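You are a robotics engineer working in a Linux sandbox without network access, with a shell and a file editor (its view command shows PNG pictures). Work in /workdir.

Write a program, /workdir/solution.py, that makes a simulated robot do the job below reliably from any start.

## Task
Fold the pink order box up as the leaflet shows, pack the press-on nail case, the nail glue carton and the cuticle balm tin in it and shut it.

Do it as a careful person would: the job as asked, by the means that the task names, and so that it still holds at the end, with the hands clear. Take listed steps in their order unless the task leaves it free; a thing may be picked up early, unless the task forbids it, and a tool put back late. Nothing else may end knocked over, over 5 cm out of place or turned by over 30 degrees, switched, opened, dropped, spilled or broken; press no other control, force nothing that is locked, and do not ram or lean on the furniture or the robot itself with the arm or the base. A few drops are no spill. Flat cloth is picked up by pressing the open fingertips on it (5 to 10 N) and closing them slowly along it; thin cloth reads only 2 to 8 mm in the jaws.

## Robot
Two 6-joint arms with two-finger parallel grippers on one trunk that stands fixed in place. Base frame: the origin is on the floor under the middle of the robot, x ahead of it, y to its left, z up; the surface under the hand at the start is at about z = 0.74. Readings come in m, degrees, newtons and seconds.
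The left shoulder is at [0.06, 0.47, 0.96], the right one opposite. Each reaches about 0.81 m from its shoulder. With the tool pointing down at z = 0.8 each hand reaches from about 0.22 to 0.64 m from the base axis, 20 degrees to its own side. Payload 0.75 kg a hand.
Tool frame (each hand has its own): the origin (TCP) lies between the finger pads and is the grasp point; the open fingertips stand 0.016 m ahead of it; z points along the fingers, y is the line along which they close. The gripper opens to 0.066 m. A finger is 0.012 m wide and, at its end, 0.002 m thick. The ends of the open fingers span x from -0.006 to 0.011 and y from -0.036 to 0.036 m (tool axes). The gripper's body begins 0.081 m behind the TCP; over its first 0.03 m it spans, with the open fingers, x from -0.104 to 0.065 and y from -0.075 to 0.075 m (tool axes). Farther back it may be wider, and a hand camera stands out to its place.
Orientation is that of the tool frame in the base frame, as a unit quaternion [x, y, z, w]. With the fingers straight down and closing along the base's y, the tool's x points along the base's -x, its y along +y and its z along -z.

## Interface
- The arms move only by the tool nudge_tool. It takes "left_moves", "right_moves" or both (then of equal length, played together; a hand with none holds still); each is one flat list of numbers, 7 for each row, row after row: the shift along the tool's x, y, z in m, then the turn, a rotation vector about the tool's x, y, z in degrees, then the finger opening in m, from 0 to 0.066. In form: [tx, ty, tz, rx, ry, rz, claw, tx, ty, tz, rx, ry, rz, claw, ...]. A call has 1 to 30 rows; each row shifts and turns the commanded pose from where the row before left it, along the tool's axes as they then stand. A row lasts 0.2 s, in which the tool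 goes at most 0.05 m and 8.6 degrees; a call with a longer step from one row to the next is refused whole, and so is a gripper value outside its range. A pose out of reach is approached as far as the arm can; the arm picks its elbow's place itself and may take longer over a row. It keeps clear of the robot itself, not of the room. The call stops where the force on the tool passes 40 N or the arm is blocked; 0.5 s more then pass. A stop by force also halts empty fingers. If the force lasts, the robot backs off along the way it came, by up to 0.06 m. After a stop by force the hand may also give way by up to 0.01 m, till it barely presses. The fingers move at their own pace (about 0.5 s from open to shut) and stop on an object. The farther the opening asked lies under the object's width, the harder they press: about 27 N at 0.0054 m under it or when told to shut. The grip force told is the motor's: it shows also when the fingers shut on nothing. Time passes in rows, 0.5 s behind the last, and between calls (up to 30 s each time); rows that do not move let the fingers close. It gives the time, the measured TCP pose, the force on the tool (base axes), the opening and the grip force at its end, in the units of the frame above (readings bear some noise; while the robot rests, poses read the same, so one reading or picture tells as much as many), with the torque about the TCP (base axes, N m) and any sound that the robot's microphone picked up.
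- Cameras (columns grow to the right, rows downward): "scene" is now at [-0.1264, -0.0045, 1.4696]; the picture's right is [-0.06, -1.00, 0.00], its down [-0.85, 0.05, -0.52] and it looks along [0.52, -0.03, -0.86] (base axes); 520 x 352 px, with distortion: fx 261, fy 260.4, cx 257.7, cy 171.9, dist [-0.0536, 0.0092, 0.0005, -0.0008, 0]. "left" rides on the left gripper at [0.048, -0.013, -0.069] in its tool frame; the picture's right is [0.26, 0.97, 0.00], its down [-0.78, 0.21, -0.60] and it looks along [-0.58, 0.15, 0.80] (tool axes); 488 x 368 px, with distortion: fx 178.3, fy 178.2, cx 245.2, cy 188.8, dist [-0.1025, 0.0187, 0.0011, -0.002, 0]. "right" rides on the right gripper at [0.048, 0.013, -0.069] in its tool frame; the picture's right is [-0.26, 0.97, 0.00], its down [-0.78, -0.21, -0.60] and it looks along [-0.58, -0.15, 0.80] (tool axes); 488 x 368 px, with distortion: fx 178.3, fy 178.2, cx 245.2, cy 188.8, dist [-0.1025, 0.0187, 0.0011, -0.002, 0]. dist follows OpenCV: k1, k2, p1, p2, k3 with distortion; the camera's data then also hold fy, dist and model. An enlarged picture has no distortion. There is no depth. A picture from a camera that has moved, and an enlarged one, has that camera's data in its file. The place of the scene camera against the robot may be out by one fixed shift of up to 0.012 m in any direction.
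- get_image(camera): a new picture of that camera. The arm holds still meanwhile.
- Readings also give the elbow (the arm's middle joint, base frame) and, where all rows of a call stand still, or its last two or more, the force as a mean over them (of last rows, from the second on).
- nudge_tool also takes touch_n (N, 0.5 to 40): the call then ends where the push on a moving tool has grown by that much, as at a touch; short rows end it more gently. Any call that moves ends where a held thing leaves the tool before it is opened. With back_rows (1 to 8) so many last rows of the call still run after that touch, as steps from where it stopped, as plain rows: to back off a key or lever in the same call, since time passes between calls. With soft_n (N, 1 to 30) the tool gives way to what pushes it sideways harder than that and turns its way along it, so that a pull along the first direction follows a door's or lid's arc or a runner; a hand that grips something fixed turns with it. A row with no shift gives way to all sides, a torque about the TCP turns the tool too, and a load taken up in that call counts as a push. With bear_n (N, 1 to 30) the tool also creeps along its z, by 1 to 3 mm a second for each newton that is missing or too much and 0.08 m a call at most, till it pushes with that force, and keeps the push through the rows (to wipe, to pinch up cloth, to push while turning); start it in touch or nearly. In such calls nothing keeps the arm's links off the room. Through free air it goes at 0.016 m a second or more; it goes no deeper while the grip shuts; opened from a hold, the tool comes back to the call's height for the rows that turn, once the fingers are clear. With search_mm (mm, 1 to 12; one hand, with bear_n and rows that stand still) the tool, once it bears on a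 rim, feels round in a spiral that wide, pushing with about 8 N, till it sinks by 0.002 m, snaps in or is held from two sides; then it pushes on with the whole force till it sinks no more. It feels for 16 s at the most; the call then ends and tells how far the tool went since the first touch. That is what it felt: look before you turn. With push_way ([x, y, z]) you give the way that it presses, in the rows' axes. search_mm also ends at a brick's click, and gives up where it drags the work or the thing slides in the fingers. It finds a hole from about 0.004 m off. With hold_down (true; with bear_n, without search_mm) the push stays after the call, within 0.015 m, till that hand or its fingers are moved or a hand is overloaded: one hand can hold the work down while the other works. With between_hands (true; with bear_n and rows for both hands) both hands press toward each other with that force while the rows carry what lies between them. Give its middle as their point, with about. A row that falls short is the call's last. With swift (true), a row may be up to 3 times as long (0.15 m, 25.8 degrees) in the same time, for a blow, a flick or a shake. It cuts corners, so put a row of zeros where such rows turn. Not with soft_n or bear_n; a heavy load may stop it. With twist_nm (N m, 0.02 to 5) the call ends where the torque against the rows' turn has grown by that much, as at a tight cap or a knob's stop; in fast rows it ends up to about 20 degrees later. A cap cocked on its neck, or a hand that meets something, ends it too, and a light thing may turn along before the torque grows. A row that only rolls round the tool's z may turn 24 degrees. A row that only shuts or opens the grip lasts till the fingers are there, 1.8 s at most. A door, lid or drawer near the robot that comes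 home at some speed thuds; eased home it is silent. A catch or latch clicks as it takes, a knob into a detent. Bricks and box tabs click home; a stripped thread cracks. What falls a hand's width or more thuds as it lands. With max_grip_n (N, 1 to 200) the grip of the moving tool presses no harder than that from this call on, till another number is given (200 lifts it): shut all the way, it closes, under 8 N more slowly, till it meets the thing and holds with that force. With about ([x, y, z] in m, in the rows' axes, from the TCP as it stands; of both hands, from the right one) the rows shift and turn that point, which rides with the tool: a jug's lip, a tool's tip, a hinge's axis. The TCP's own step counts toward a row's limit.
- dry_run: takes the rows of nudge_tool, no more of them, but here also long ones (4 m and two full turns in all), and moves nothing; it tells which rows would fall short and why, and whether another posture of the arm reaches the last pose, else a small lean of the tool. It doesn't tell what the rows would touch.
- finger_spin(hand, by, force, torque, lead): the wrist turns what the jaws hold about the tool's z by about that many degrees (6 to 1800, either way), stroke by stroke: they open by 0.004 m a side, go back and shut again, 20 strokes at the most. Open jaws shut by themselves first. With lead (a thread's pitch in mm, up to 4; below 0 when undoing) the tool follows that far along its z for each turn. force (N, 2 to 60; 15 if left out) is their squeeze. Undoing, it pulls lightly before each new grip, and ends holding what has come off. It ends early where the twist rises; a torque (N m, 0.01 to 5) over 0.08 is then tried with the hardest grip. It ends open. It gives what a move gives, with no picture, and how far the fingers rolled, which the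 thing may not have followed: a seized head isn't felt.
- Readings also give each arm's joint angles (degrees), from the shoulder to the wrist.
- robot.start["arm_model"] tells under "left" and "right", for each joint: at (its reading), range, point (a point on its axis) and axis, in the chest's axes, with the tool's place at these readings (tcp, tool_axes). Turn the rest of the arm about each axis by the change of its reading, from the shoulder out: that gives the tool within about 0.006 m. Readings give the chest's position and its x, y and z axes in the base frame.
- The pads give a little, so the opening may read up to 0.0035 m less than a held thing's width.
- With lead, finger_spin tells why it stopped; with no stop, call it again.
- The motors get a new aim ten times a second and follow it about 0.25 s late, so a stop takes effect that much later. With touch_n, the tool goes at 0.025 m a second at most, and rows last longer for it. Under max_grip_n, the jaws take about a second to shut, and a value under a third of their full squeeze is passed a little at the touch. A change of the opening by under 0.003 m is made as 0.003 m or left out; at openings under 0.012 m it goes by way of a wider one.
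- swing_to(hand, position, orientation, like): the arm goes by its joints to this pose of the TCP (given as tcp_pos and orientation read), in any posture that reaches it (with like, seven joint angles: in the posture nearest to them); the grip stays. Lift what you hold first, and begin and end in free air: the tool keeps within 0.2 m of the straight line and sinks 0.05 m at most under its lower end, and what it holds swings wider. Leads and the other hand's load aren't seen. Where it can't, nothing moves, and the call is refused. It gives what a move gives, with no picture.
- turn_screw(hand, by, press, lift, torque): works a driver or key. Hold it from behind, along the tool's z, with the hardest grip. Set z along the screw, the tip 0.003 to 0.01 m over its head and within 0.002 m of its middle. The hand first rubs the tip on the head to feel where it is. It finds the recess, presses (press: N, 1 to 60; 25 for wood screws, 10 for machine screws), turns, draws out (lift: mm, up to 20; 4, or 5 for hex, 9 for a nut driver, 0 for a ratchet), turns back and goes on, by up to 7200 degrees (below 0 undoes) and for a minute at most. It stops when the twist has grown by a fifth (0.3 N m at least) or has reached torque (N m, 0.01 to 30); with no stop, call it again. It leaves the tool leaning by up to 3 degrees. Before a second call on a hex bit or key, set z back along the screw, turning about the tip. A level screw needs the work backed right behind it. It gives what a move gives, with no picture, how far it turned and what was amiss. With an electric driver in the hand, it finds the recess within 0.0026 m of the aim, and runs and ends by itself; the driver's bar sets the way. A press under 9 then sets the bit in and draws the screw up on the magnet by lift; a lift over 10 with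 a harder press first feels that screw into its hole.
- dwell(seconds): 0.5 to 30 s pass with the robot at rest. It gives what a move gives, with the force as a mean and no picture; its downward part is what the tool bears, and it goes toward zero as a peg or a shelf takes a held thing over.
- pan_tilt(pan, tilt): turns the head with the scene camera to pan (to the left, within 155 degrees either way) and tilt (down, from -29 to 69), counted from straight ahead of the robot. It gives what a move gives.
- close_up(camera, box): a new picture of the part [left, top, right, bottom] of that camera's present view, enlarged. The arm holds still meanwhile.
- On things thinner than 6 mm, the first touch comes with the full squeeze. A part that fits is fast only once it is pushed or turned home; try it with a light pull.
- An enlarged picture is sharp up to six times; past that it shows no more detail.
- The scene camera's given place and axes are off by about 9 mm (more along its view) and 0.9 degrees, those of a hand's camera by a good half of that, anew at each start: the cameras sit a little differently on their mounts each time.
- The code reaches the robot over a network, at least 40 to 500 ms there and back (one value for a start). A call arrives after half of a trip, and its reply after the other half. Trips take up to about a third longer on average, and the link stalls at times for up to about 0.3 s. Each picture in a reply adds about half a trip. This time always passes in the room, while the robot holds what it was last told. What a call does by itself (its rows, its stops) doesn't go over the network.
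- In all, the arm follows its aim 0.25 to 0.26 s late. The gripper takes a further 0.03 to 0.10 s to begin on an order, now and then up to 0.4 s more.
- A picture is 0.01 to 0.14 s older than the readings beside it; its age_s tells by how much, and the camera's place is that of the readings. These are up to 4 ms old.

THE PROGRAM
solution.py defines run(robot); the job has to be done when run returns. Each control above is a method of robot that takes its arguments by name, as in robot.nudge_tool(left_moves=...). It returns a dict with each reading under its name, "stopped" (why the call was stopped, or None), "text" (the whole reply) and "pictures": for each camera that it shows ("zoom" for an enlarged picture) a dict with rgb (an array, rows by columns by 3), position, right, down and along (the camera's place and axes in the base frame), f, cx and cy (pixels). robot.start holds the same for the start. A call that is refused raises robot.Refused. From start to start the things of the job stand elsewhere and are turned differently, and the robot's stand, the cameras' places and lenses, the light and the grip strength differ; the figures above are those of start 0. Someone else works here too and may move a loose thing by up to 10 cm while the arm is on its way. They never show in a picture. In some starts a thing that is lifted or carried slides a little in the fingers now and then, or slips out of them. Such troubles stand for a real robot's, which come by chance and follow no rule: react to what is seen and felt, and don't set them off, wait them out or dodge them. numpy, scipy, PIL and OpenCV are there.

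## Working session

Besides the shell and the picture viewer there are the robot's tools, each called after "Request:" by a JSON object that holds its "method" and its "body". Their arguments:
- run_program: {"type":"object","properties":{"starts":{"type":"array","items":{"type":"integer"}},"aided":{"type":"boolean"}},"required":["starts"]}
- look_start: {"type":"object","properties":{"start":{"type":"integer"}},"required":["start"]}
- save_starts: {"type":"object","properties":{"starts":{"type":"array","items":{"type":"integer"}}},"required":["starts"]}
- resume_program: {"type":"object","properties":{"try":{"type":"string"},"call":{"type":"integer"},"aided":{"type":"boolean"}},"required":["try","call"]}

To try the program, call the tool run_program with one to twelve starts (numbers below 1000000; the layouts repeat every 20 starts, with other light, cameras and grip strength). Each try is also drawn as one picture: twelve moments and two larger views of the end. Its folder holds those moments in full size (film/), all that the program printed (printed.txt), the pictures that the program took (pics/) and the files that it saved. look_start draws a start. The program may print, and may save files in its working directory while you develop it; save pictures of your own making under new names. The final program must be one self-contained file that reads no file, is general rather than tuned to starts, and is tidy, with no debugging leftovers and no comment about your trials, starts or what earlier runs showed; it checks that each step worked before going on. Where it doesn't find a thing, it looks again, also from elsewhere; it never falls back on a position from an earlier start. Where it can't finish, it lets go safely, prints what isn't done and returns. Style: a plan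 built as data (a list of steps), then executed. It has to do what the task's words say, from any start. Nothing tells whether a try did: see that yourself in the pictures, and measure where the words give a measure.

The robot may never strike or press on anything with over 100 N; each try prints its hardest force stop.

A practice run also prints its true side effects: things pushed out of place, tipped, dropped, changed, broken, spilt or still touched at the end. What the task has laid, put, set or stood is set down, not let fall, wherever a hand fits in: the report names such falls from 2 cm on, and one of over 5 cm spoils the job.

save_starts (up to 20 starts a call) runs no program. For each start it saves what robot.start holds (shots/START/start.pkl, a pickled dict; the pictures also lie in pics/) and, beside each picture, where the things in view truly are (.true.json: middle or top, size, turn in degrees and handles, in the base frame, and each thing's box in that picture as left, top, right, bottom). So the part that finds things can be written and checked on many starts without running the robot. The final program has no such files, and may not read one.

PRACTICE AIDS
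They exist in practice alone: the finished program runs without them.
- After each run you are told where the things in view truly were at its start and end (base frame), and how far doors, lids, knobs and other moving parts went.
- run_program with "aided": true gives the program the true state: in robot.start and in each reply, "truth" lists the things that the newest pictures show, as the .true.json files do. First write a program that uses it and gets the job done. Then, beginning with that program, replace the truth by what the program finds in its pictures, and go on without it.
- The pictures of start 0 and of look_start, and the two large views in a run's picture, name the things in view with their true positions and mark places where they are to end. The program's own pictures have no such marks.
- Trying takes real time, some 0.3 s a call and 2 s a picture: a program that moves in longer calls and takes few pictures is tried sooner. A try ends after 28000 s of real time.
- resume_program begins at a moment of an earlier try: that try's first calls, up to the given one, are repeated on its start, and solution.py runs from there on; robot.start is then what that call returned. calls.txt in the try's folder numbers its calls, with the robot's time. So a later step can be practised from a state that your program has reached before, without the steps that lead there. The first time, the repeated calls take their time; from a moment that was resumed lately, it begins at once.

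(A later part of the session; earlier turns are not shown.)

View /workdir/v/a.png

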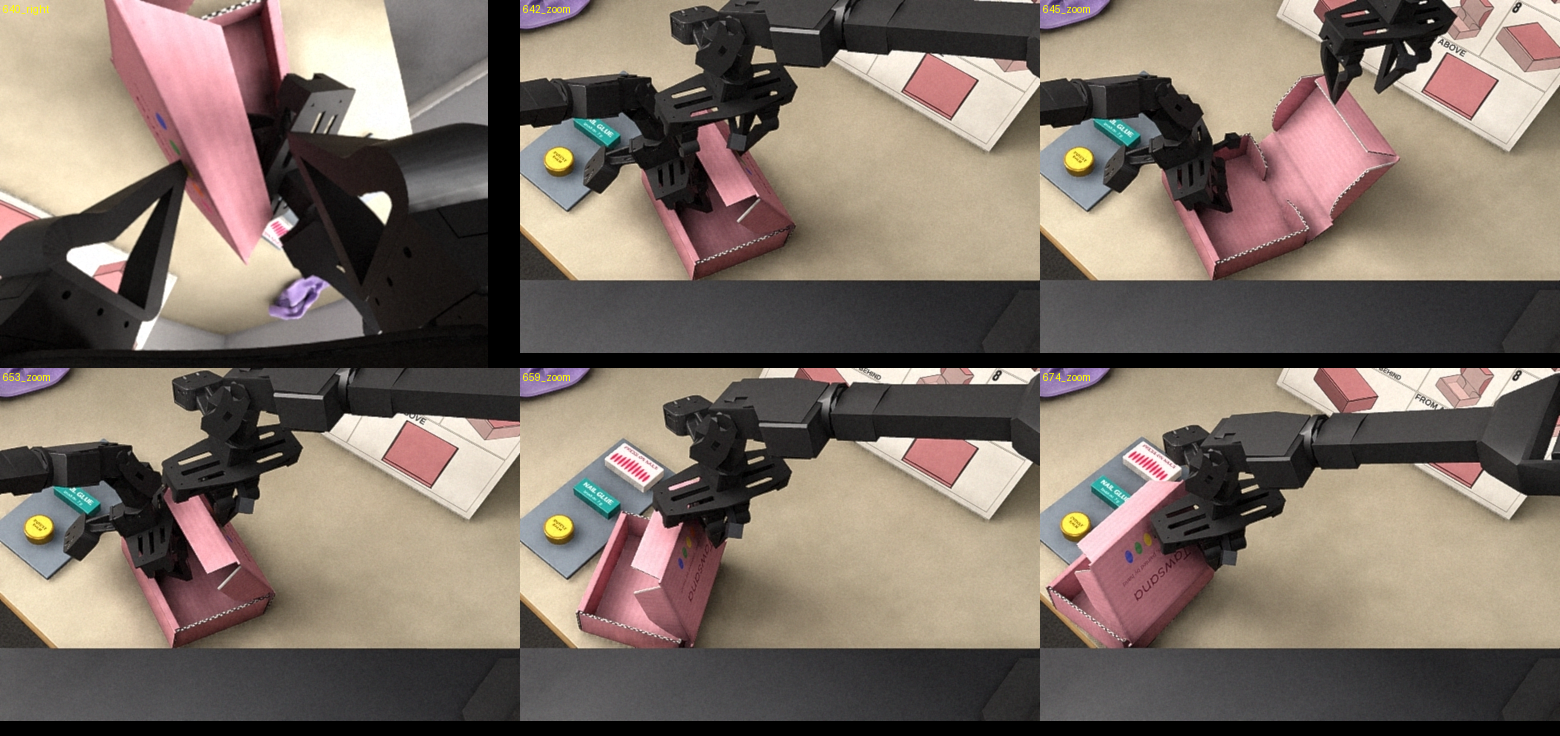

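```bash
cd /workdir && ls && ls src dev && wc -l src/* dev/* && cat src/10_geometry.py src/30_box.py
```

```text
an1.py
an2.py
an3.py
an4.py
an5.py
an6.py
build.py
carve.py
dev
e.py
e_front.py
geo.py
ld.py
maps.py
mont.py
pics
pnp.pkl
q.py
rect.py
runs
shots
solution.py
src
start0
t.py
top.py
tops.py
util.py
v
dev:
core.py
debug.py
handmodel.py
job.py
kin0.py
lib0.py
lib1.py
moves.py
space.py
vis0.py
vision.py

src:
10_geometry.py
30_box.py
40_pictures.py
55_tracking.py
   129 src/10_geometry.py
   109 src/30_box.py
   114 src/40_pictures.py
   133 src/55_tracking.py
   279 dev/core.py
   532 dev/debug.py
     5 dev/handmodel.py
   115 dev/job.py
    17 dev/kin0.py
    27 dev/lib0.py
    54 dev/lib1.py
   141 dev/moves.py
    50 dev/space.py
    53 dev/vis0.py
   280 dev/vision.py
  2038 total
"""Folds the pink order box as its leaflet shows, packs the three articles and shuts it.

The flat blank first serves to calibrate arms and cameras. Then the steps of PLAN, at the end of this file, are
taken in their order. Each step tells from the measured state of the box which tasks are left. For a task one hand
holds the box down and the other works on it; the box is moved first where they could not reach.

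Lengths are in millimetres, angles in degrees and forces in newtons; only the calls to the robot use metres.
The box's axes: x to its right, y from the front wall to the lid, z up from the table.
"""
import itertools
import re
from collections import namedtuple

import cv2
import numpy as np
from scipy.optimize import least_squares
from scipy.spatial.transform import Rotation

TABLE_Z = 740.0
OPEN = 66.0
HANDS = ("left", "right")
X, Y, UP = np.eye(3)
NONE = np.zeros(3)


class Trouble(Exception):
    """Something could not be done as planned."""


# ---------------------------------------------------------------- geometry

def cos(a):
    return np.cos(np.radians(a))


def sin(a):
    return np.sin(np.radians(a))


def rot_x(a):
    return np.array([[1, 0, 0], [0, cos(a), -sin(a)], [0, sin(a), cos(a)]])


def rot_y(a):
    return np.array([[cos(a), 0, sin(a)], [0, 1, 0], [-sin(a), 0, cos(a)]])


def rot_z(a):
    return np.array([[cos(a), -sin(a), 0], [sin(a), cos(a), 0], [0, 0, 1]])


def rot_vec(v):
    return cv2.Rodrigues(np.radians(np.asarray(v, float)))[0]


def turn_of(R):
    return Rotation.from_matrix(R).as_rotvec(degrees=True)


def heading_of(v):
    return np.degrees(np.arctan2(v[1], v[0]))


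def wrap(a):
    return (a + 180.0) % 360.0 - 180.0


def unit(v):
    return v / (np.linalg.norm(v, axis=-1, keepdims=True) + 1e-9)


def dot(a, b):
    return np.sum(a * b, -1)


def pose(p=NONE, R=np.eye(3)):
    T = np.eye(4)
    T[:3, :3], T[:3, 3] = R, p
    return T


def inverse(T):
    return np.linalg.inv(T)


def carry(T, points):
    """The points as moved by T, or by each of an array of motions."""
    shift = T[:3, 3] if T.ndim == 2 else T[..., None, :3, 3]
    return np.asarray(points, T.dtype) @ np.swapaxes(T[..., :3, :3], -1, -2) + shift


def nudged(T, x):
    """T shifted by x[:3] and turned by x[3:], both in its own axes."""
    return T @ pose(x[:3], rot_vec(x[3:6]))


def raised(T, height):
    return pose(height * UP) @ T


def blend(A, B, t):
    return pose(A[:3, 3] * (1 - t) + B[:3, 3] * t, A[:3, :3] @ rot_vec(t * turn_of(A[:3, :3].T @ B[:3, :3])))


def about(point, axis, angle):
    """The turn about a line by an angle, or by each of an array of angles."""
    K = np.zeros((4, 4))
    K[:3, :3] = np.cross(np.eye(3), axis)
    K[:3, 3] = -K[:3, :3] @ point
    angle = np.asarray(angle, float)[..., None, None]
    return np.eye(4) + sin(angle) * K + (1 - cos(angle)) * (K @ K)


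def on_table(place):
    """The frame of a thing that lies at (x, y, yaw), or of each of an array of places."""
    place = np.asarray(place, float)
    T = about(NONE, UP, place[..., 2])
    T[..., :2, 3], T[..., 2, 3] = place[..., :2], TABLE_Z
    return T


def grid(*axes):
    """All combinations of the values, one in each row."""
    return np.stack(np.meshgrid(*axes, indexing="ij"), -1).reshape(-1, len(axes)).astype(float)


def steps(first, last, step):
    """From first to last in even steps of about that size."""
    return np.linspace(first, last, int(np.ceil(abs(last - first) / step)) + 1)
# ---------------------------------------------------------------- the box

CARD = 3.0
SIDE_X, WALL_Y, EAR_Y, WALL = 81.5, 66.6, 63.2, 47.1
WING_X, FLAP_Y, EDGE_Y = 77.0, 236.5, 274.9
SIDES = {"left": -1, "right": 1}

Panel = namedtuple("Panel", "parent at axis outline edges")


def _panels():
    """The flat blank. Of the edges of each outline, c marks the cut ones and - the creases."""
    def both(*half):
        return [*half, *((-x, y) for x, y in half[::-1])]

    panels = {
        "base": Panel(None, (0, 0), X, both((81.5, -66.6), (81.5, 66.6)), "----"),
        "front": Panel("base", (0, -66.6), -X, both((81.5, -113.6), (81.5, -66.6)), "c-c-"),
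        "top": Panel("front", (0, -113.6), -X, both((78.6, -120.4), (78.6, -113.6)), "c-c-"),
        "inner": Panel("top", (0, -120.4), -X,
                       both((27, -163.8), (29, -166.9), (60, -166.9), (62, -163.8), (76.1, -163.8), (78.6, -120.4)), "ccccc-cccccc"),
        "back": Panel("base", (0, 66.6), X, both((81.5, 66.6), (81.5, 113.7)), "c-c-"),
        "lid": Panel("back", (0, 113.7), X, both((77, 113.7), (77, 236.5)), "----"),
        "flap": Panel("lid", (0, 236.5), X, both((71.2, 236.5), (60.8, 274.9)), "ccc-")}
    for side, s in SIDES.items():
        for name, parent, at, axis, outline, edges in (
                ("side", "base", (81.5, 0), -s * Y, [(81.5, -63.2), (128.7, -63.2), (128.7, 63.2), (81.5, 63.2)], "-c--"),
                ("front ear", side + " side", (0, -63.2), -X,
                 [(83.2, -121.8), (117, -121.8), (126.8, -101), (126.8, -63.2), (83.2, -63.2)], "ccc-c"),
                ("back ear", side + " side", (0, 63.2), X,
                 [(83.2, 63.2), (126.6, 63.2), (126.6, 98), (117, 116.5), (83.2, 116.5)], "-cccc"),
                ("wing", "lid", (77, 0), -s * Y,
                 [(77, 119), (87, 122.5), (97, 131.6), (108, 148), (115.6, 163), (115.6, 215.2), (77, 229.3)], "cccccc-")):
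            panels[f"{side} {name}"] = Panel(parent, (s * at[0], at[1]), axis, [(s * x, y) for x, y in outline], edges)
    return panels


PANELS = _panels()
CREASES = list(PANELS)[1:]


def panel_poses(angles):
    """For each panel the motion that takes it from the flat blank to where it is."""
    poses = {"base": np.eye(4)}
    for name in CREASES:
        panel = PANELS[name]
        poses[name] = poses[panel.parent] @ about([*panel.at, CARD / 2], panel.axis, angles.get(name, 0.0))
    return poses


def on_panel(angles, name, x, y, z=CARD / 2):
    """Where a point of the flat blank has got to."""
    return carry(panel_poses(angles)[name], [x, y, z])


def carried_by(name):
    """A panel and those that turn with it."""
    names = [name]
    for other in CREASES:
        if PANELS[other].parent in names:
            names.append(other)
    return names


def _edge_samples(step=6.0):
    """Points along all edges, half way through the card: their panel, place, outward normal and whether it is cut."""
    rows = []
    for k, panel in enumerate(PANELS.values()):
        outline = np.array([(x, y, CARD / 2) for x, y in panel.outline])
        for a, b, kind in zip(outline, np.roll(outline, -1, 0), panel.edges):
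            length, normal = np.linalg.norm(b - a), np.cross(unit(b - a), UP)
            count = int((length - 2) / step)
            rows += [(k, a + (b - a) * (2 + (i + 0.5) / count * (length - 4)) / length,
                      normal * np.sign(normal @ (a - outline.mean(0))), kind == "c") for i in range(count)]
    return [np.array(column) for column in zip(*rows)]


def _panel_chart():
    chart = np.full((2 * CHART_MIDDLE, 2 * CHART_MIDDLE), -1, np.int16)
    for k, panel in enumerate(PANELS.values()):
        cv2.fillPoly(chart, [np.round((np.array(panel.outline) + CHART_MIDDLE)[:, ::-1] * 16).astype(np.int32)], k, shift=4)
    return chart


def panel_at(points):
    """The number of the panel at each point of the flat blank, or -1."""
    cell = np.clip(points[..., :2] + CHART_MIDDLE + 0.5, 0, 2 * CHART_MIDDLE - 1).astype(np.int16)
    return PANEL_CHART[cell[..., 0], cell[..., 1]]


CHART_MIDDLE = 300
PANEL_CHART = _panel_chart()
EDGE_PANEL, EDGE_POINT, EDGE_OUT, EDGE_CUT = _edge_samples()
ON_RIM = EDGE_CUT & (panel_at(EDGE_POINT + 4 * EDGE_OUT) < 0) & (panel_at(EDGE_POINT + 9 * EDGE_OUT) < 0)
RIM_POINTS, RIM_NORMALS = EDGE_POINT[ON_RIM] + CARD / 2 * UP, EDGE_OUT[ON_RIM]
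FACE_POINT = grid(np.arange(-120, 121, 20), np.arange(-150, 271, 20), [CARD / 2])
CARD_POINT = np.vstack([EDGE_POINT[::2], FACE_POINT[panel_at(FACE_POINT) >= 0]])
CARD_PANEL = np.r_[EDGE_PANEL[::2], panel_at(FACE_POINT)[panel_at(FACE_POINT) >= 0]]


def card_points(angles):
    """Points all over the card, in the box's axes."""
    poses = np.array(list(panel_poses(angles).values()))[CARD_PANEL]
    return np.einsum("nij,nj->ni", poses[:, :3, :3], CARD_POINT) + poses[:, :3, 3]


def raised_points(angles):
    points = card_points(angles)
    return points[points[:, 2] > 8]
```

```bash
cd /workdir && cat src/40_pictures.py src/55_tracking.py ld.py t.py
```

```text
# ---------------------------------------------------------------- pictures

class Picture:
    """One picture with its lens. Camera poses have x to the right, y down and z along the view."""

    def __init__(self, data):
        self.rgb = np.asarray(data["rgb"])
        self.size = np.array(self.rgb.shape[1::-1])
        self.focal = np.array([data["f"], data.get("fy", data["f"])], float)
        self.centre = np.array([data["cx"], data["cy"]], float)
        self.dist = np.array(data.get("dist", np.zeros(5)), float)
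        axes = np.stack([data["right"], data["down"], data["along"]], 1)
        self.given = pose(np.array(data["position"]) * 1000, Rotation.from_matrix(axes).as_matrix())
        self.camera = self.given
        self.free = np.ones(self.rgb.shape[:2], np.float32)

    @property
    def grey(self):
        return self.rgb.astype(np.float32).mean(2)

    @property
    def magenta(self):
        return self.rgb.astype(np.float32) @ np.array([1, -2, 1], np.float32)

    def project(self, points, camera=None):
        """Pixels of the points, and which of them lie in the picture."""
        d = carry(inverse(self.camera if camera is None else camera), points)
        x, y = np.moveaxis(d[..., :2] / np.maximum(d[..., 2:], 0.1), -1, 0)
        k1, k2, p1, p2, _ = self.dist
        r2 = x * x + y * y
        gain = 1 + k1 * np.minimum(r2, 4) + k2 * np.minimum(r2, 4) ** 2
        uv = np.stack([x * gain + 2 * p1 * x * y + p2 * (r2 + 2 * x * x), y * gain + p1 * (r2 + 2 * y * y) + 2 * p2 * x * y], -1)
        uv = np.clip(uv * self.focal + self.centre, -3000, 3000)
        return uv, (d[..., 2] > 10) & (r2 < 4) & np.all((uv > 3) & (uv < self.size - 4), -1)

    def pixels_per_mm(self, point):
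        return self.focal[0] / np.linalg.norm(point - self.camera[:3, 3])

    @staticmethod
    def at_pixels(layer, uv):
        rows = uv.astype(np.float32).reshape(-1, *uv.shape[-2:])
        return cv2.remap(layer, rows, None, cv2.INTER_LINEAR).reshape(uv.shape[:-1] + layer.shape[2:])

    def at_points(self, layer, points):
        """A layer's values where the points are seen; zero outside the picture."""
        uv, seen = self.project(points)
        return self.at_pixels(layer, np.where(seen[..., None], uv, -9))

    def top_view(self, xs, ys, z, layer=None):
        """The level plane at height z, as an array [x, y]."""
        layer = self.rgb.astype(np.float32) if layer is None else layer
        return self.at_points(layer, grid(xs, ys, [z]).reshape(len(xs), len(ys), 3))

    def mask_out(self, solids):
        """Mark as not free what the solids, each given by its corners, may cover."""
        for corners in solids:
            if carry(inverse(self.camera), corners)[:, 2].min() > 10:
                hull = cv2.convexHull(self.project(corners)[0].astype(np.int32))
                cv2.fillConvexPoly(self.free, hull, 0.0)

    def profiles(self, layers, points, along, outward, reach):
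        """Cuts through the layers across the picture of each edge point, at half-pixel steps."""
        uv, seen = self.project(points)
        t = unit(self.project(points + 0.5 * along)[0] - uv)
        n = np.stack([t[:, 1], -t[:, 0]], 1)
        n *= np.where(dot(self.project(points + 0.5 * outward)[0] - uv, n) < 0, -1, 1)[:, None]
        across = np.arange(-reach - 4, reach + 4.01, 0.5)[:, None, None] * n[:, None, None]
        spots = uv[:, None, None] + across + np.array([-1.5, 0, 1.5])[:, None] * t[:, None, None]
        return uv, n, seen, [self.at_pixels(layer, spots).mean(2) for layer in layers]


def shifted(cuts, by):
    return cuts[:, 8 + by:cuts.shape[1] - 8 + by]


def drop(cuts):
    return shifted(cuts, -2) - shifted(cuts, 2) + 0.5 * (shifted(cuts, -1) - shifted(cuts, 1))


def best_peak(score, allowed=True):
    """For each row, how many columns from the middle its highest allowed peak lies, and its height."""
    peak = np.zeros(score.shape, bool)
    peak[:, 1:-1] = (score[:, 1:-1] >= score[:, :-2]) & (score[:, 1:-1] >= score[:, 2:])
    height = np.where(peak & allowed, score, 0)
    rows, k = np.arange(len(score)), np.clip(height.argmax(1), 1, score.shape[1] - 2)
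    a, b, c = score[rows, k - 1], score[rows, k], score[rows, k + 1]
    return k + np.clip(0.5 * (a - c) / np.minimum(a - 2 * b + c, -1e-3), -1, 1) - (score.shape[1] - 1) / 2, height.max(1)


def pink_mask(view):
    grey = view.mean(2)
    return (view @ np.array([1, -2, 1], np.float32) > np.minimum(0.18 * grey, 22)) & (grey > 60) & (view[..., 0] > view[..., 2])


def find_flat_blank(picture, near=None):
    """Rough place of the flat blank and the share of it that was seen, by trying its outline at every turn."""
    step, half = 4.0, 76
    if near is None:
        xs, ys, yaws = np.arange(-200, 1100, step), np.arange(-950, 950, step), np.arange(-180, 180, 3.0)
    else:
        around = np.arange(-half - 14, half + 15) * step
        xs, ys, yaws = near[0] + around, near[1] + around, near[2] + np.arange(-8, 9, 2.0)
    view = picture.top_view(xs, ys, TABLE_Z + CARD)
    votes = np.where(pink_mask(view), 1, np.where(view.mean(2) > 70, -1, 0)).astype(np.float32)
    cells = grid(*2 * [np.arange(-half, half + 1) * step])
    place, share = near, 0.0
    for yaw in yaws:
        shape = (panel_at(cells @ rot_z(yaw)[:2, :2]) >= 0).reshape(2 * half + 1, -1).astype(np.uint8)
        rim = cv2.dilate(shape, np.ones((9, 9), np.uint8)) - shape
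        score = cv2.matchTemplate(votes, shape.astype(np.float32) - rim, cv2.TM_CCORR) / shape.sum()
        i, j = np.unravel_index(score.argmax(), score.shape)
        if score[i, j] > share:
            place, share = np.array([xs[i + half], ys[j + half], yaw]), score[i, j]
    return place, share
# ---------------------------------------------------------------- following the box as it is folded

Edges = namedtuple("Edges", "point across half band backed usable")


class BoxFit:
    """Fits the box's place and crease angles to pictures, by the edges where its pink ends.

    A state is (x, y, yaw) followed by the angles of CREASES. Cut edges show as bands that are not pink."""

    def __init__(self, pictures, place, angles):
        self.pictures, self.layers = pictures, {}
        self.state = np.r_[place, [angles[name] for name in CREASES]]
        self.spread, self.support = np.full(len(self.state), np.inf), 0.0

    @property
    def place(self):
        return self.state[:3].copy()

    @property
    def angles(self):
        return dict(zip(CREASES, self.state[3:].tolist()))

    def pinkness(self, picture, scale):
        if (picture, scale) not in self.layers:
            zoom = picture.pixels_per_mm(on_table(self.place)[:3, 3])
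            pink = np.maximum(cv2.GaussianBlur(picture.magenta, (0, 0), 0.5 * scale * zoom), -25)
            level = cv2.GaussianBlur(cv2.dilate(pink, np.ones((int(12 * zoom) | 1,) * 2)), (0, 0), 4 * zoom)
            self.layers[picture, scale] = pink / np.maximum(level, 40)
        return self.layers[picture, scale]

    @staticmethod
    def poses(states):
        poses = panel_poses(dict(zip(CREASES, states.T[3:])))
        frame = on_table(states[:, :3])
        return np.stack([frame @ T for T in poses.values()], 1)

    @staticmethod
    def placed(poses, which, vectors, shift=1):
        own = poses[:, EDGE_PANEL[which]]
        return np.einsum("hnij,nj->hni", own[..., :3, :3], vectors[which]) + shift * own[..., :3, 3]

    def edges(self, picture, states, which):
        """How the chosen edge points would look in each of the states."""
        eye, poses = picture.camera[:3, 3], self.poses(states)
        point, out = self.placed(poses, which, EDGE_POINT), self.placed(poses, which, EDGE_OUT, 0)
        normal, ray = poses[:, EDGE_PANEL[which], :3, 2], unit(point - eye)
        across = unit(np.cross(np.cross(normal, out), ray))
        across *= np.where(dot(across, out) < 0, -1, 1)[..., None]
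        half = CARD / 2 * np.abs(dot(normal, across))
        band = EDGE_CUT[which] & (dot(out, ray) < 0)
        back = inverse(poses).astype(np.float32)
        start = carry(back, [eye])
        way = carry(back, (point + (half + 2.5)[..., None] * across)[:, None]) - start
        t = (CARD / 2 - start[..., 2]) / np.where(np.abs(way[..., 2]) < 1e-3, 1e-3, way[..., 2])
        number = np.arange(len(PANELS))[:, None]
        hit = (panel_at(start + t[..., None] * way) == number) & (number != EDGE_PANEL[which]) & (t > 0)
        near = (t - 1) * np.linalg.norm(point - eye, axis=-1)[:, None] < 6
        backed = np.any(hit & ~near, 1)
        usable = ~np.any(hit & near, 1) & (~backed | band & (half > 0.6)) & (picture.at_points(picture.free, point) > 0.9)
        return Edges(point, across, half, band, backed, usable)

    def contrast(self, picture, edges, scale, shift=0.0):
        """How well the picture shows each edge, if it lies that much farther out."""
        layer, gap = self.pinkness(picture, scale), 0.4 + 0.8 * scale

        def at(offset):
            return picture.at_points(layer, edges.point + (offset + shift)[..., None] * edges.across)

        end = np.where(edges.band, -edges.half, edges.half)
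        inside, outside = at(end - gap), at(np.where(edges.backed, edges.half, end) + gap)
        ridge = np.minimum(inside, outside) - at(0 * end)
        return np.clip(np.where(edges.backed, ridge, inside - outside), -0.5, 1.2) * edges.usable

    def search(self, changes, names, scale):
        """Take the best of the changes to the state, as told by the edges of those panels."""
        which = np.flatnonzero(np.isin(EDGE_PANEL, [list(PANELS).index(name) for name in names]))
        which, states = which[::1 + len(which) // 160], self.state + changes
        score = [sum(self.contrast(picture, self.edges(picture, part, which), scale).sum(1) for picture in self.pictures)
                 for part in np.array_split(states, 1 + len(states) // 200)]
        self.state = states[np.argmax(np.concatenate(score))]

    def search_place(self, reach, turn, step, names):
        changes = np.zeros((0, len(self.state)))
        shifts = grid(steps(-reach, reach, step), steps(-reach, reach, step), steps(-turn, turn, 0.45 * step))
        self.search(np.pad(shifts, ((0, 0), (0, changes.shape[1] - 3))), names, max(1.0, 0.6 * step))

    def search_angles(self, ranges, step):
        """Try the angles of a chain of creases over their ranges, all combined."""
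        columns = [3 + CREASES.index(name) for name in ranges]
        values = grid(*(steps(low, high, step) for low, high in ranges.values()))
        changes = np.zeros((len(values), len(self.state)))
        changes[:, columns] = values - self.state[columns]
        self.search(changes, carried_by(next(iter(ranges))), max(1.0, 0.5 * step))

    def refine(self, expected, doubt, reaches=(5, 3, 2, 1.5)):
        """Least squares on the offsets of the nearest edges, with the expected state as a prior."""
        every = np.arange(len(EDGE_POINT))
        for reach in reaches:
            points = self.placed(self.poses(self.state + np.vstack([0 * doubt, 0.1 * np.eye(len(doubt))])), every, EDGE_POINT)
            slopes, offsets, usable = [], [], 0
            for picture in self.pictures:
                edges = self.edges(picture, self.state[None], every)
                score = self.contrast(picture, edges, 1.0, np.arange(-reach - 0.5, reach + 0.6, 0.5)[:, None]).T
                offset, height = best_peak(score)
                found = height > np.where(edges.backed[0], 0.15, 0.25)
                slopes.append(dot(points[1:] - points[0], edges.across).T[found] / 0.1)
                offsets.append(0.5 * offset[found])
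                usable += edges.usable.sum()
            J, r, change = np.vstack(slopes), np.concatenate(offsets), np.zeros(len(doubt))
            for _ in range(4):
                weight = 1 / (1 + ((r - J @ change) / (0.4 * reach)) ** 2)
                known = J.T @ (J * weight[:, None]) + np.diag(doubt ** -2.0)
                change = np.linalg.solve(known, J.T @ (r * weight) + (expected - self.state) / doubt ** 2)
            self.state = self.state + change
        self.spread, self.support = np.sqrt(np.diag(inverse(known))), np.sum(weight > 0.4) / max(usable, 60)

    def run(self, chains=(), lost=False):
        """chains: for each chain of creases that may have changed, {crease: (lowest, highest angle)}."""
        expected, doubt = self.state.copy(), np.r_[100, 100, 50, np.full(len(CREASES), 1.5)]
        moving = {name for chain in chains for name in carried_by(next(iter(chain)))}
        still = [name for name in PANELS if name not in moving]
        if lost:
            self.search_place(140, 45, 14, still)
        self.search_place(20, 9, 5, still)
        for chain in chains:
            cells = np.prod([high - low for low, high in chain.values()])
            self.search_angles(chain, max(1.5, (cells / 1200) ** (1 / len(chain))))
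            for name in chain:
                doubt[3 + CREASES.index(name)] = 20.0
        expected = np.where(doubt > 2, self.state, expected)
        self.refine(expected, doubt)
        return self
import glob,json,pickle,sys,time
import numpy as np
from PIL import Image
def load(upto=99):
    g={'__name__':'sol'}
    for f in sorted(glob.glob('/workdir/src/*.py')):
        if int(f.split('/')[-1][:2])<=upto: exec(compile(open(f).read(),f,'exec'),g)
    return g
globals().update({k:v for k,v in load().items() if not k.startswith('__')})
np.set_printoptions(precision=1,suppress=True,linewidth=170)
def picfile(f):
    d=json.load(open(f[:-4]+'.json')); d['rgb']=np.array(Image.open(f).convert('RGB')); return Picture(d)
def overlay(pic,fit,k=2):
    im=cv2.resize(pic.rgb,None,fx=k,fy=k,interpolation=cv2.INTER_CUBIC); E=fit.edges(pic,fit.state[None],np.arange(len(EDGE_POINT)))
    off=np.where(E.backed,0,np.where(E.band,-E.half,E.half)); uv=pic.project(E.point+off[...,None]*E.across)[0][0]
    for p,u,b in zip(uv,E.usable[0],E.backed[0]):
        if u: cv2.circle(im,tuple(int(round(c*8)) for c in (p+.5)*k-.5),12,(0,255,0) if not b else (0,80,255),-1,cv2.LINE_AA,3)
    return im
def sheet(ims,cols,f='/workdir/v/a.png'):
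    h=max(i.shape[0] for i in ims); w=max(i.shape[1] for i in ims); ims=[np.pad(i,((0,h-i.shape[0]),(0,w-i.shape[1]),(0,0))) for i in ims]
    while len(ims)%cols: ims.append(ims[0]*0)
    Image.fromarray(np.vstack([np.hstack(ims[i:i+cols]) for i in range(0,len(ims),cols)]).astype(np.uint8)).save(f)
from ld import *
import re
ck=pickle.load(open('runs/040_start5/ck_364.pkl','rb'))[2]; fix=ck['scene_fix']; print(fix)
NAMES={'front wall':'front','wall top':'top','inner wall':'inner','back wall':'back','lid flap':'flap','left lid wing':'left wing','right lid wing':'right wing'}
def cases(run,A,place):
    fs=sorted(glob.glob(f'runs/{run}_start5/pics/*.png')); L=[l for l in open(f'runs/{run}_start5/printed.txt') if 'SEE' in l]
    fs=fs[-len(L):]; A=dict(A); out=[]
    for f,l in zip(fs,L):
        cam=l.split()[2]; prev=dict(A)
        for part in l.split(cam,1)[1].strip().split('; '):
            m=re.match(r'box \[(.*?), (.*?),.*\] (\S+)',part)
            if m: place=np.array([float(m[1])*1000-6.3,float(m[2])*1000,float(m[3])])
            elif part: n,v=part.rsplit(' ',1); A[NAMES.get(n,n)]=float(v)
        if cam=='scene': out.append((f,place,dict(A),prev))
    return out
Z=dict.fromkeys(CREASES,0.); locked=dict(Z,front=89.4,top=81.6,inner=97.5,**{k:90. for k in CREASES if 'ear' in k or 'side' in k})
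C=cases('039',Z,None)+cases('040',dict(Z,**{'left front ear':-13.4,'left side':87}),None)+cases('045',locked,None)[-1:]+cases('052',locked,np.array([315,-108,-158.]))[-1:]+cases('054',dict(locked,**{'left wing':88.9,'back':39,'lid':30}),np.array([315,-108,-158.]))[-1:]+cases('064',dict(locked,**{'left wing':88.9,'right wing':88.6}),None)[2:3]+cases('068',locked,None)[-1:]
ims=[]
for f,place,A,prev in C:
    p=picfile(f); p.camera=nudged(p.given,fix); t=time.time(); rng=np.random.default_rng(0)
    chains=[]; A0=dict(A)
    for s in SIDES:
        if 5<A[s+' side'] and A['front']<50:
            chains+=[{s+' side':(0,110)},{s+' front ear':(-60,120)},{s+' back ear':(-60,120)}]
            for k in (' side',' front ear',' back ear'): A0[s+k]+=rng.uniform(-10,10)
    if A['back']>3:
        chains+=[{'back':(A['back']-25,A['back']+15),'lid':(A['lid']-15,A['lid']+25)},{'left wing':(0,120)},{'right wing':(0,120)},{'flap':(-10,110)}]
    fit=BoxFit([p],place+[6,-7,3],A0).run(chains)
    print(f[5:],'%.1fs'%(time.time()-t),'sup %.2f'%fit.support,fit.place-place,{k:(round(fit.angles[k]-A[k],1),round(float(fit.spread[3+CREASES.index(k)]),1)) for k in CREASES if abs(fit.angles[k]-A[k])>1.2})
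    ims.append(overlay(p,fit,1))
sheet(ims,4)
```

```bash
cd /workdir && cat dev/core.py dev/space.py
```

```text
import copy
import re

import cv2
import numpy as np
from scipy.ndimage import map_coordinates
from scipy.optimize import least_squares
from scipy.spatial.transform import Rotation

# Lengths are in millimetres and angles in degrees; only the calls to the robot use metres.
TABLE_Z = 740.0
OPEN = 66.0
HANDS = ("left", "right")


class Trouble(Exception):
    """A step could not be done."""


# ---------------------------------------------------------------- geometry

def rot_x(a):
    c, s = np.cos(np.radians(a)), np.sin(np.radians(a))
    return np.array([[1, 0, 0], [0, c, -s], [0, s, c]])


def rot_y(a):
    c, s = np.cos(np.radians(a)), np.sin(np.radians(a))
    return np.array([[c, 0, s], [0, 1, 0], [-s, 0, c]])


def rot_z(a):
    c, s = np.cos(np.radians(a)), np.sin(np.radians(a))
    return np.array([[c, -s, 0], [s, c, 0], [0, 0, 1]])


def rot_vec(v):
    return cv2.Rodrigues(np.radians(np.asarray(v, float)))[0]


def turn_of(R):
    return Rotation.from_matrix(R).as_rotvec(degrees=True)


def pose(p=(0, 0, 0), R=np.eye(3)):
    T = np.eye(4)
    T[:3, :3], T[:3, 3] = R, p
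    return T


def inverse(T):
    return pose(-T[:3, :3].T @ T[:3, 3], T[:3, :3].T)


def carry(T, points):
    """The points as moved by T, or by each of an array of motions."""
    return np.asarray(points, float) @ np.swapaxes(T[..., :3, :3], -1, -2) + (T[:3, 3] if T.ndim == 2 else T[..., None, :3, 3])


def nudged(T, x):
    """T shifted by x[:3] and turned by x[3:], both in its own axes."""
    return T @ pose(x[:3], rot_vec(x[3:6]))


def blend(A, B, t):
    return pose(A[:3, 3] * (1 - t) + B[:3, 3] * t, A[:3, :3] @ rot_vec(t * turn_of(A[:3, :3].T @ B[:3, :3])))


def wrap(a):
    return (a + 180.0) % 360.0 - 180.0


def aim(azimuth, tilt, spin=0.0):
    """Fingers leaning by tilt toward azimuth; at spin 0 the jaws close level and the hand camera is below."""
    return rot_z(azimuth) @ rot_y(180 - tilt) @ rot_z(spin)


# ---------------------------------------------------------------- arms

UPPER_ARM, ELBOW_SET, FOREARM, WRIST_TO_TCP = np.hypot(60.0, 300.0), np.degrees(np.arctan2(60, 300)), 300.0, 199.7
JOINT_LAG = np.array([0.12, 0.55, 0.42, 0.2, 0.17, 0.13])
JOINT_SAG = np.array([0.0, 0.9, 0.45, 0.0, 0.0, 0.0])
JOINT_SPRING = np.array([65.0, 265.0, 227.0, 60.0, 60.0, 30.0])  # N m a radian
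CAMERA_MOUNT = {"left": pose([47.8, -12.7, -69.3], rot_vec([-31.16, -23.98, 72.44])),
                "right": pose([47.8, 12.7, -69.3], rot_vec([-25.67, -33.40, 100.81]))}


class Arm:
    """One arm: its kinematics, the errors of its joint readings and the pose it was last told."""

    def __init__(self, name):
        self.name = name
        self.shoulder = np.array([60.0, 470.0 if name == "left" else -470.0, 960.0])
        self.offset = np.zeros(6)
        self.mount = CAMERA_MOUNT[name]
        self.sag = JOINT_SAG.copy()
        self.lead = np.zeros(6)
        self.push, self.tip = np.zeros(3), np.array([4.0, 0, 15])
        self.q = self.goal = self.told = None
        self.opening = self.gap = OPEN
        self.force = np.zeros(3)

    def links(self, q):
        base = rot_z(q[0])
        elbow = self.shoulder + base @ rot_y(q[1] + ELBOW_SET)[:, 2] * UPPER_ARM
        fore = base @ rot_y(q[1] + q[2])
        wrist = elbow + fore[:, 2] * FOREARM
        R = fore @ rot_z(q[3]) @ rot_y(q[4]) @ rot_z(q[5])
        return elbow, wrist, pose(wrist + R[:, 2] * WRIST_TO_TCP, R)

    def fk(self, q):
        return self.links(q)[2]

    def ik(self, T):
        """Joint angles for one pose or for an array of poses."""
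        x, y, z = np.moveaxis(T[..., :3, 3] - T[..., :3, 2] * WRIST_TO_TCP - self.shoulder, -1, 0)
        bend = np.arccos(np.clip((x * x + y * y + z * z - UPPER_ARM ** 2 - FOREARM ** 2) / (2 * UPPER_ARM * FOREARM), -1, 1))
        up = np.arctan2(np.hypot(x, y), z) - np.arctan2(FOREARM * np.sin(bend), UPPER_ARM + FOREARM * np.cos(bend))
        turn, slope = np.arctan2(y, x)[..., None], (up + bend)[..., None]
        out = np.cos(turn) * T[..., 0, :3] + np.sin(turn) * T[..., 1, :3]
        v = np.cos(turn) * T[..., 1, :3] - np.sin(turn) * T[..., 0, :3]
        u, w = np.cos(slope) * out - np.sin(slope) * T[..., 2, :3], np.sin(slope) * out + np.cos(slope) * T[..., 2, :3]
        q = [turn[..., 0], up, bend, np.arctan2(v[..., 2], u[..., 2]), np.arccos(np.clip(w[..., 2], -1, 1)), np.arctan2(w[..., 1], -w[..., 0])]
        return np.degrees(np.stack(q, -1)) + [0, -ELBOW_SET, ELBOW_SET, 0, 0, 0]

    def wind_up(self, q, push):
        """How far beyond q the joints have to be told to go for the fingertips to press with that force."""
        if not np.any(push):
            return np.zeros(6)
        return np.degrees(self.levers(q) @ push / JOINT_SPRING)

    def levers(self, q):
        """Metres that the fingertip goes for a radian of each joint."""
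        tips = [carry(self.fk(q + e), self.tip) for e in np.vstack([np.zeros(6), 0.01 * np.eye(6)])]
        return (np.array(tips[1:]) - tips[0]) / 1000 / np.radians(0.01)

    def give(self, way):
        """Millimetres that the fingertip yields that way for each newton."""
        return 1000 * np.sum((self.levers(self.goal) @ way) ** 2 / JOINT_SPRING)

    def command(self, q, opening, push):
        """The pose to tell the arm next, so that it comes to q and presses with that force."""
        self.lead = np.clip(self.lead + 8 * (q - self.goal), -JOINT_LAG, JOINT_LAG)
        self.goal, self.opening, self.push = q, opening, push
        self.told = self.fk(q - self.sag + self.lead + self.wind_up(q, push))
        return self.told

    def joints_for(self, T):
        """The readings at which the tool truly is at T."""
        return self.ik(T) - self.offset

    @staticmethod
    def slack(q):
        """Degrees left to the nearest joint limit or awkward posture."""
        q = np.moveaxis(q, -1, 0)
        return np.min([68 - q[1], q[1] + 60, (q[2] - 24) / 2, 160 - q[2], 120 - abs(q[3]), q[4] - 12, 122 - q[4], 170 - abs(q[5])], 0)

    @property
    def tool(self):
        """Where the tool truly is."""
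        return self.fk(self.q + self.offset)

    @property
    def target(self):
        """Where the tool was last meant to be."""
        return self.fk(self.goal + self.offset)


class Rig:
    """Both arms, moved in joint space with their friction and sag made up for."""

    def __init__(self, robot):
        self.robot = robot
        self.arms = {name: Arm(name) for name in HANDS}
        self.read(robot.start)
        for arm in self.arms.values():
            self.forget_command(arm)

    def read(self, reply):
        self.reply = reply
        for name, arm in self.arms.items():
            R = Rotation.from_quat(reply[name + "_orientation"]).as_matrix()
            arm.read_pose = pose(np.array(reply[name + "_tcp_pos"]) * 1000, R)
            arm.q = arm.ik(arm.read_pose)
            arm.gap = reply[name + "_opening"] * 1000
            arm.force = np.array(reply[name + "_force"])
            arm.moment = np.array(reply[name + "_moment"])

    @staticmethod
    def forget_command(arm, sunk=False):
        arm.told, arm.goal, arm.lead, arm.push = arm.fk(arm.q - 0.7 * sunk * JOINT_SAG * [0, 1, 0.2, 0, 0, 0]), arm.q.copy(), np.zeros(6), np.zeros(3)

    def anchor(self, name):
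        """In free air: give the arm its goal as an absolute pose, so that what it was told is known again."""
        arm = self.arms[name]
        T = arm.fk(arm.goal)
        self.read(self.robot.swing_to(hand=name, position=list(T[:3, 3] / 1000), orientation=list(Rotation.from_matrix(T[:3, :3]).as_quat())))
        arm.told, arm.lead, arm.sag, arm.push = T, np.zeros(6), JOINT_SAG.copy(), np.zeros(3)

    def send(self, tracks, **options):
        """One call with a row for each (joints, opening, push); a step that is too long is taken in parts."""
        poses = {name: [self.arms[name].told] + [self.arms[name].command(*row) for row in track] for name, track in tracks.items()}
        moves = {name: [] for name in tracks}
        for k in range(len(next(iter(tracks.values())))):
            for name, track in tracks.items():
                step = inverse(poses[name][k]) @ poses[name][k + 1]
                moves[name] += [*(step[:3, 3] / 1000), *turn_of(step[:3, :3]), track[k][1] / 1000]
        self.read(self.robot.nudge_tool(**{name + "_moves": [float(x) for x in rows] for name, rows in moves.items()}, **options))
        return self.reply["stopped"] or ("short" in self.reply["text"] and "out of reach")

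    def play(self, tracks, rest=0, **options):
        """Run {hand: [(joints, opening, push), ...]}, one row for each; tells whether all rows ran."""
        count = max(len(track) for track in tracks.values()) + rest
        tracks = {name: list(track) + [track[-1]] * (count - len(track)) for name, track in tracks.items()}
        first = stops = 0
        while first < count:
            why = self.send({name: track[first:first + 30] for name, track in tracks.items()}, **options)
            if not why:
                first += 30
                continue
            stops += 1
            if "left the tool" not in why or stops > 5:
                for arm in self.arms.values():
                    self.forget_command(arm)
                return False
            first += int(re.search(r"row (\d+)", why + " row 1").group(1)) - 1
            rejoin = {}
            for name, arm in self.arms.items():
                q, opening, push = tracks[name][first] if name in tracks else (arm.goal, arm.opening, arm.push)
                self.forget_command(arm, sunk=push[2] > -10)
                rejoin[name] = [(arm.q + (q - arm.q) * t, opening, push * t) for t in (1 / 3, 2 / 3, 1)]
            self.send(rejoin, **options)
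            first += 1
        return True

    def track(self, name, waypoints, speed=150.0, by_joints=False):
        """Rows that lead through the waypoints (true pose, opening, push) at about that speed (mm a second)."""
        arm = self.arms[name]
        track, A, (qa, opening, push) = [], arm.target, (arm.goal, arm.opening, arm.push)
        for B, new_opening, new_push in waypoints:
            qb = arm.joints_for(B)
            if arm.slack(qb) < -2:
                raise Trouble(f"the {name} hand cannot reach {B[:3, 3].round()}")
            needs = [np.linalg.norm(B[:3, 3] - A[:3, 3]) / (0.2 * speed), np.linalg.norm(turn_of(A[:3, :3].T @ B[:3, :3])) / (5 if by_joints else 6),
                     np.linalg.norm(new_push - push) / 3, by_joints * np.max(np.abs(qb - qa) / [3, 3, 4, 5, 5, 6]) * 150 / speed]
            count = int(np.ceil(max(needs) + 1e-6))
            for t in np.arange(1, count + 1) / count:
                q = qa + (qb - qa) * t if by_joints else arm.joints_for(blend(A, B, t))
                track.append((q, opening + (new_opening - opening) * t, push + (new_push - push) * t))
            A, qa, opening, push = B, qb, new_opening, new_push
        return track

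    def move(self, name, poses, opening=None, speed=150.0, by_joints=False, push=None, rest=0, **options):
        arm = self.arms[name]
        arm.opening = arm.opening if opening is None else opening
        push = arm.push if push is None else np.asarray(push, float)
        return self.play({name: self.track(name, [(T, arm.opening, push) for T in poses], speed, by_joints)}, rest, **options)

    def dwell(self, seconds):
        while seconds >= 0.5:
            self.read(self.robot.dwell(seconds=min(seconds, 30)))
            seconds -= 30

    def grip(self, name, opening, rest=4, **options):
        arm = self.arms[name]
        self.play({name: [(arm.goal, opening, arm.push)]}, rest, **options)
        return arm.gap

    def settle(self, name, tolerance=1.0, tries=4):
        """In free air: trim the command until the tool is where it was meant to be."""
        arm = self.arms[name]
        for _ in range(tries):
            if np.linalg.norm(arm.tool[:3, 3] - arm.target[:3, 3]) < tolerance:
                break
            miss = np.clip(arm.goal - arm.q, -2, 2)
            lead = np.clip(arm.lead + 12 * miss, -JOINT_LAG, JOINT_LAG)
            arm.sag -= 0.8 * miss * (lead * arm.lead > 0)
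            arm.lead = lead
            self.play({name: [(arm.goal, arm.opening, arm.push)]}, rest=1)
# ---------------------------------------------------------------- room for the hands

PLATE_X, PLATE_TOP = 180.0, 836.0
TIP = np.array([4.0, 0.0, 15.5])


def hand_blocks(opening):
    """The gripper as blocks [(low, high) along x, y, z] in its own axes."""
    blocks = [((-30, 26), (-75, 75), (-100, -76)), ((-28, 26), (-28, 28), (-225, -100)), ((-114, -60), (-22, 22), (-138, -95)),
              ((-60, -28), (-14, 14), (-135, -112)), ((26, 66), (-24, 24), (-90, -68))]
    for xs, thick, zs in (((-4, 11), 5, (4, 15.5)), ((-10, 15), 12, (-15, 4)), ((-20, 18), 21, (-45, -15)), ((-25, 22), 26, (-81, -45))):
        blocks += [(xs, (opening / 2, opening / 2 + thick), zs), (xs, (-opening / 2 - thick, -opening / 2), zs)]
    return np.array(blocks, float)


def hand_points(opening, step=45.0):
    """Points on the edges of the gripper's blocks."""
    points = []
    for block in hand_blocks(opening):
        ticks = [np.linspace(low, high, 2 + int((high - low) / step)) for low, high in block]
        points += [(x, y, z) for x in ticks[0] for y in ticks[1] for z in ticks[2]]
    return np.array(points)


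def block_gap(points, block):
    """Distance of each point from a block; negative inside."""
    d = np.abs(points - block.mean(1)) - np.ptp(block, axis=1) / 2
    return np.linalg.norm(np.maximum(d, 0), axis=-1) + np.minimum(d.max(-1), 0)


def _shut_hand_field():
    grid = np.stack(np.meshgrid(*(np.arange(low, low + 330, 4.0) for low in FIELD_CORNER), indexing="ij"), -1)
    return np.min([block_gap(grid, block) for block in hand_blocks(0.0)], 0).astype(np.float32)


FIELD_CORNER = np.array([-180.0, -164.0, -270.0])
SHUT_HAND_FIELD = _shut_hand_field()


def shut_hand_gap(poses, points):
    """For each pose of a shut hand, its distance from the nearest of the points."""
    poses, points = poses.astype(np.float32), np.asarray(points, np.float32)
    local = (points - poses[:, None, :3, 3]) @ poses[:, :3, :3]
    cell = np.clip((local - FIELD_CORNER.astype(np.float32)) / 4 + 0.5, 0, len(SHUT_HAND_FIELD) - 1).astype(np.int16)
    return SHUT_HAND_FIELD[cell[..., 0], cell[..., 1], cell[..., 2]].min(1)


def plate_gap(points):
    """Distance of the nearest point from the robot's own plate."""
    return np.min(np.maximum(points[..., 0] - PLATE_X, points[..., 2] - PLATE_TOP), -1)
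```

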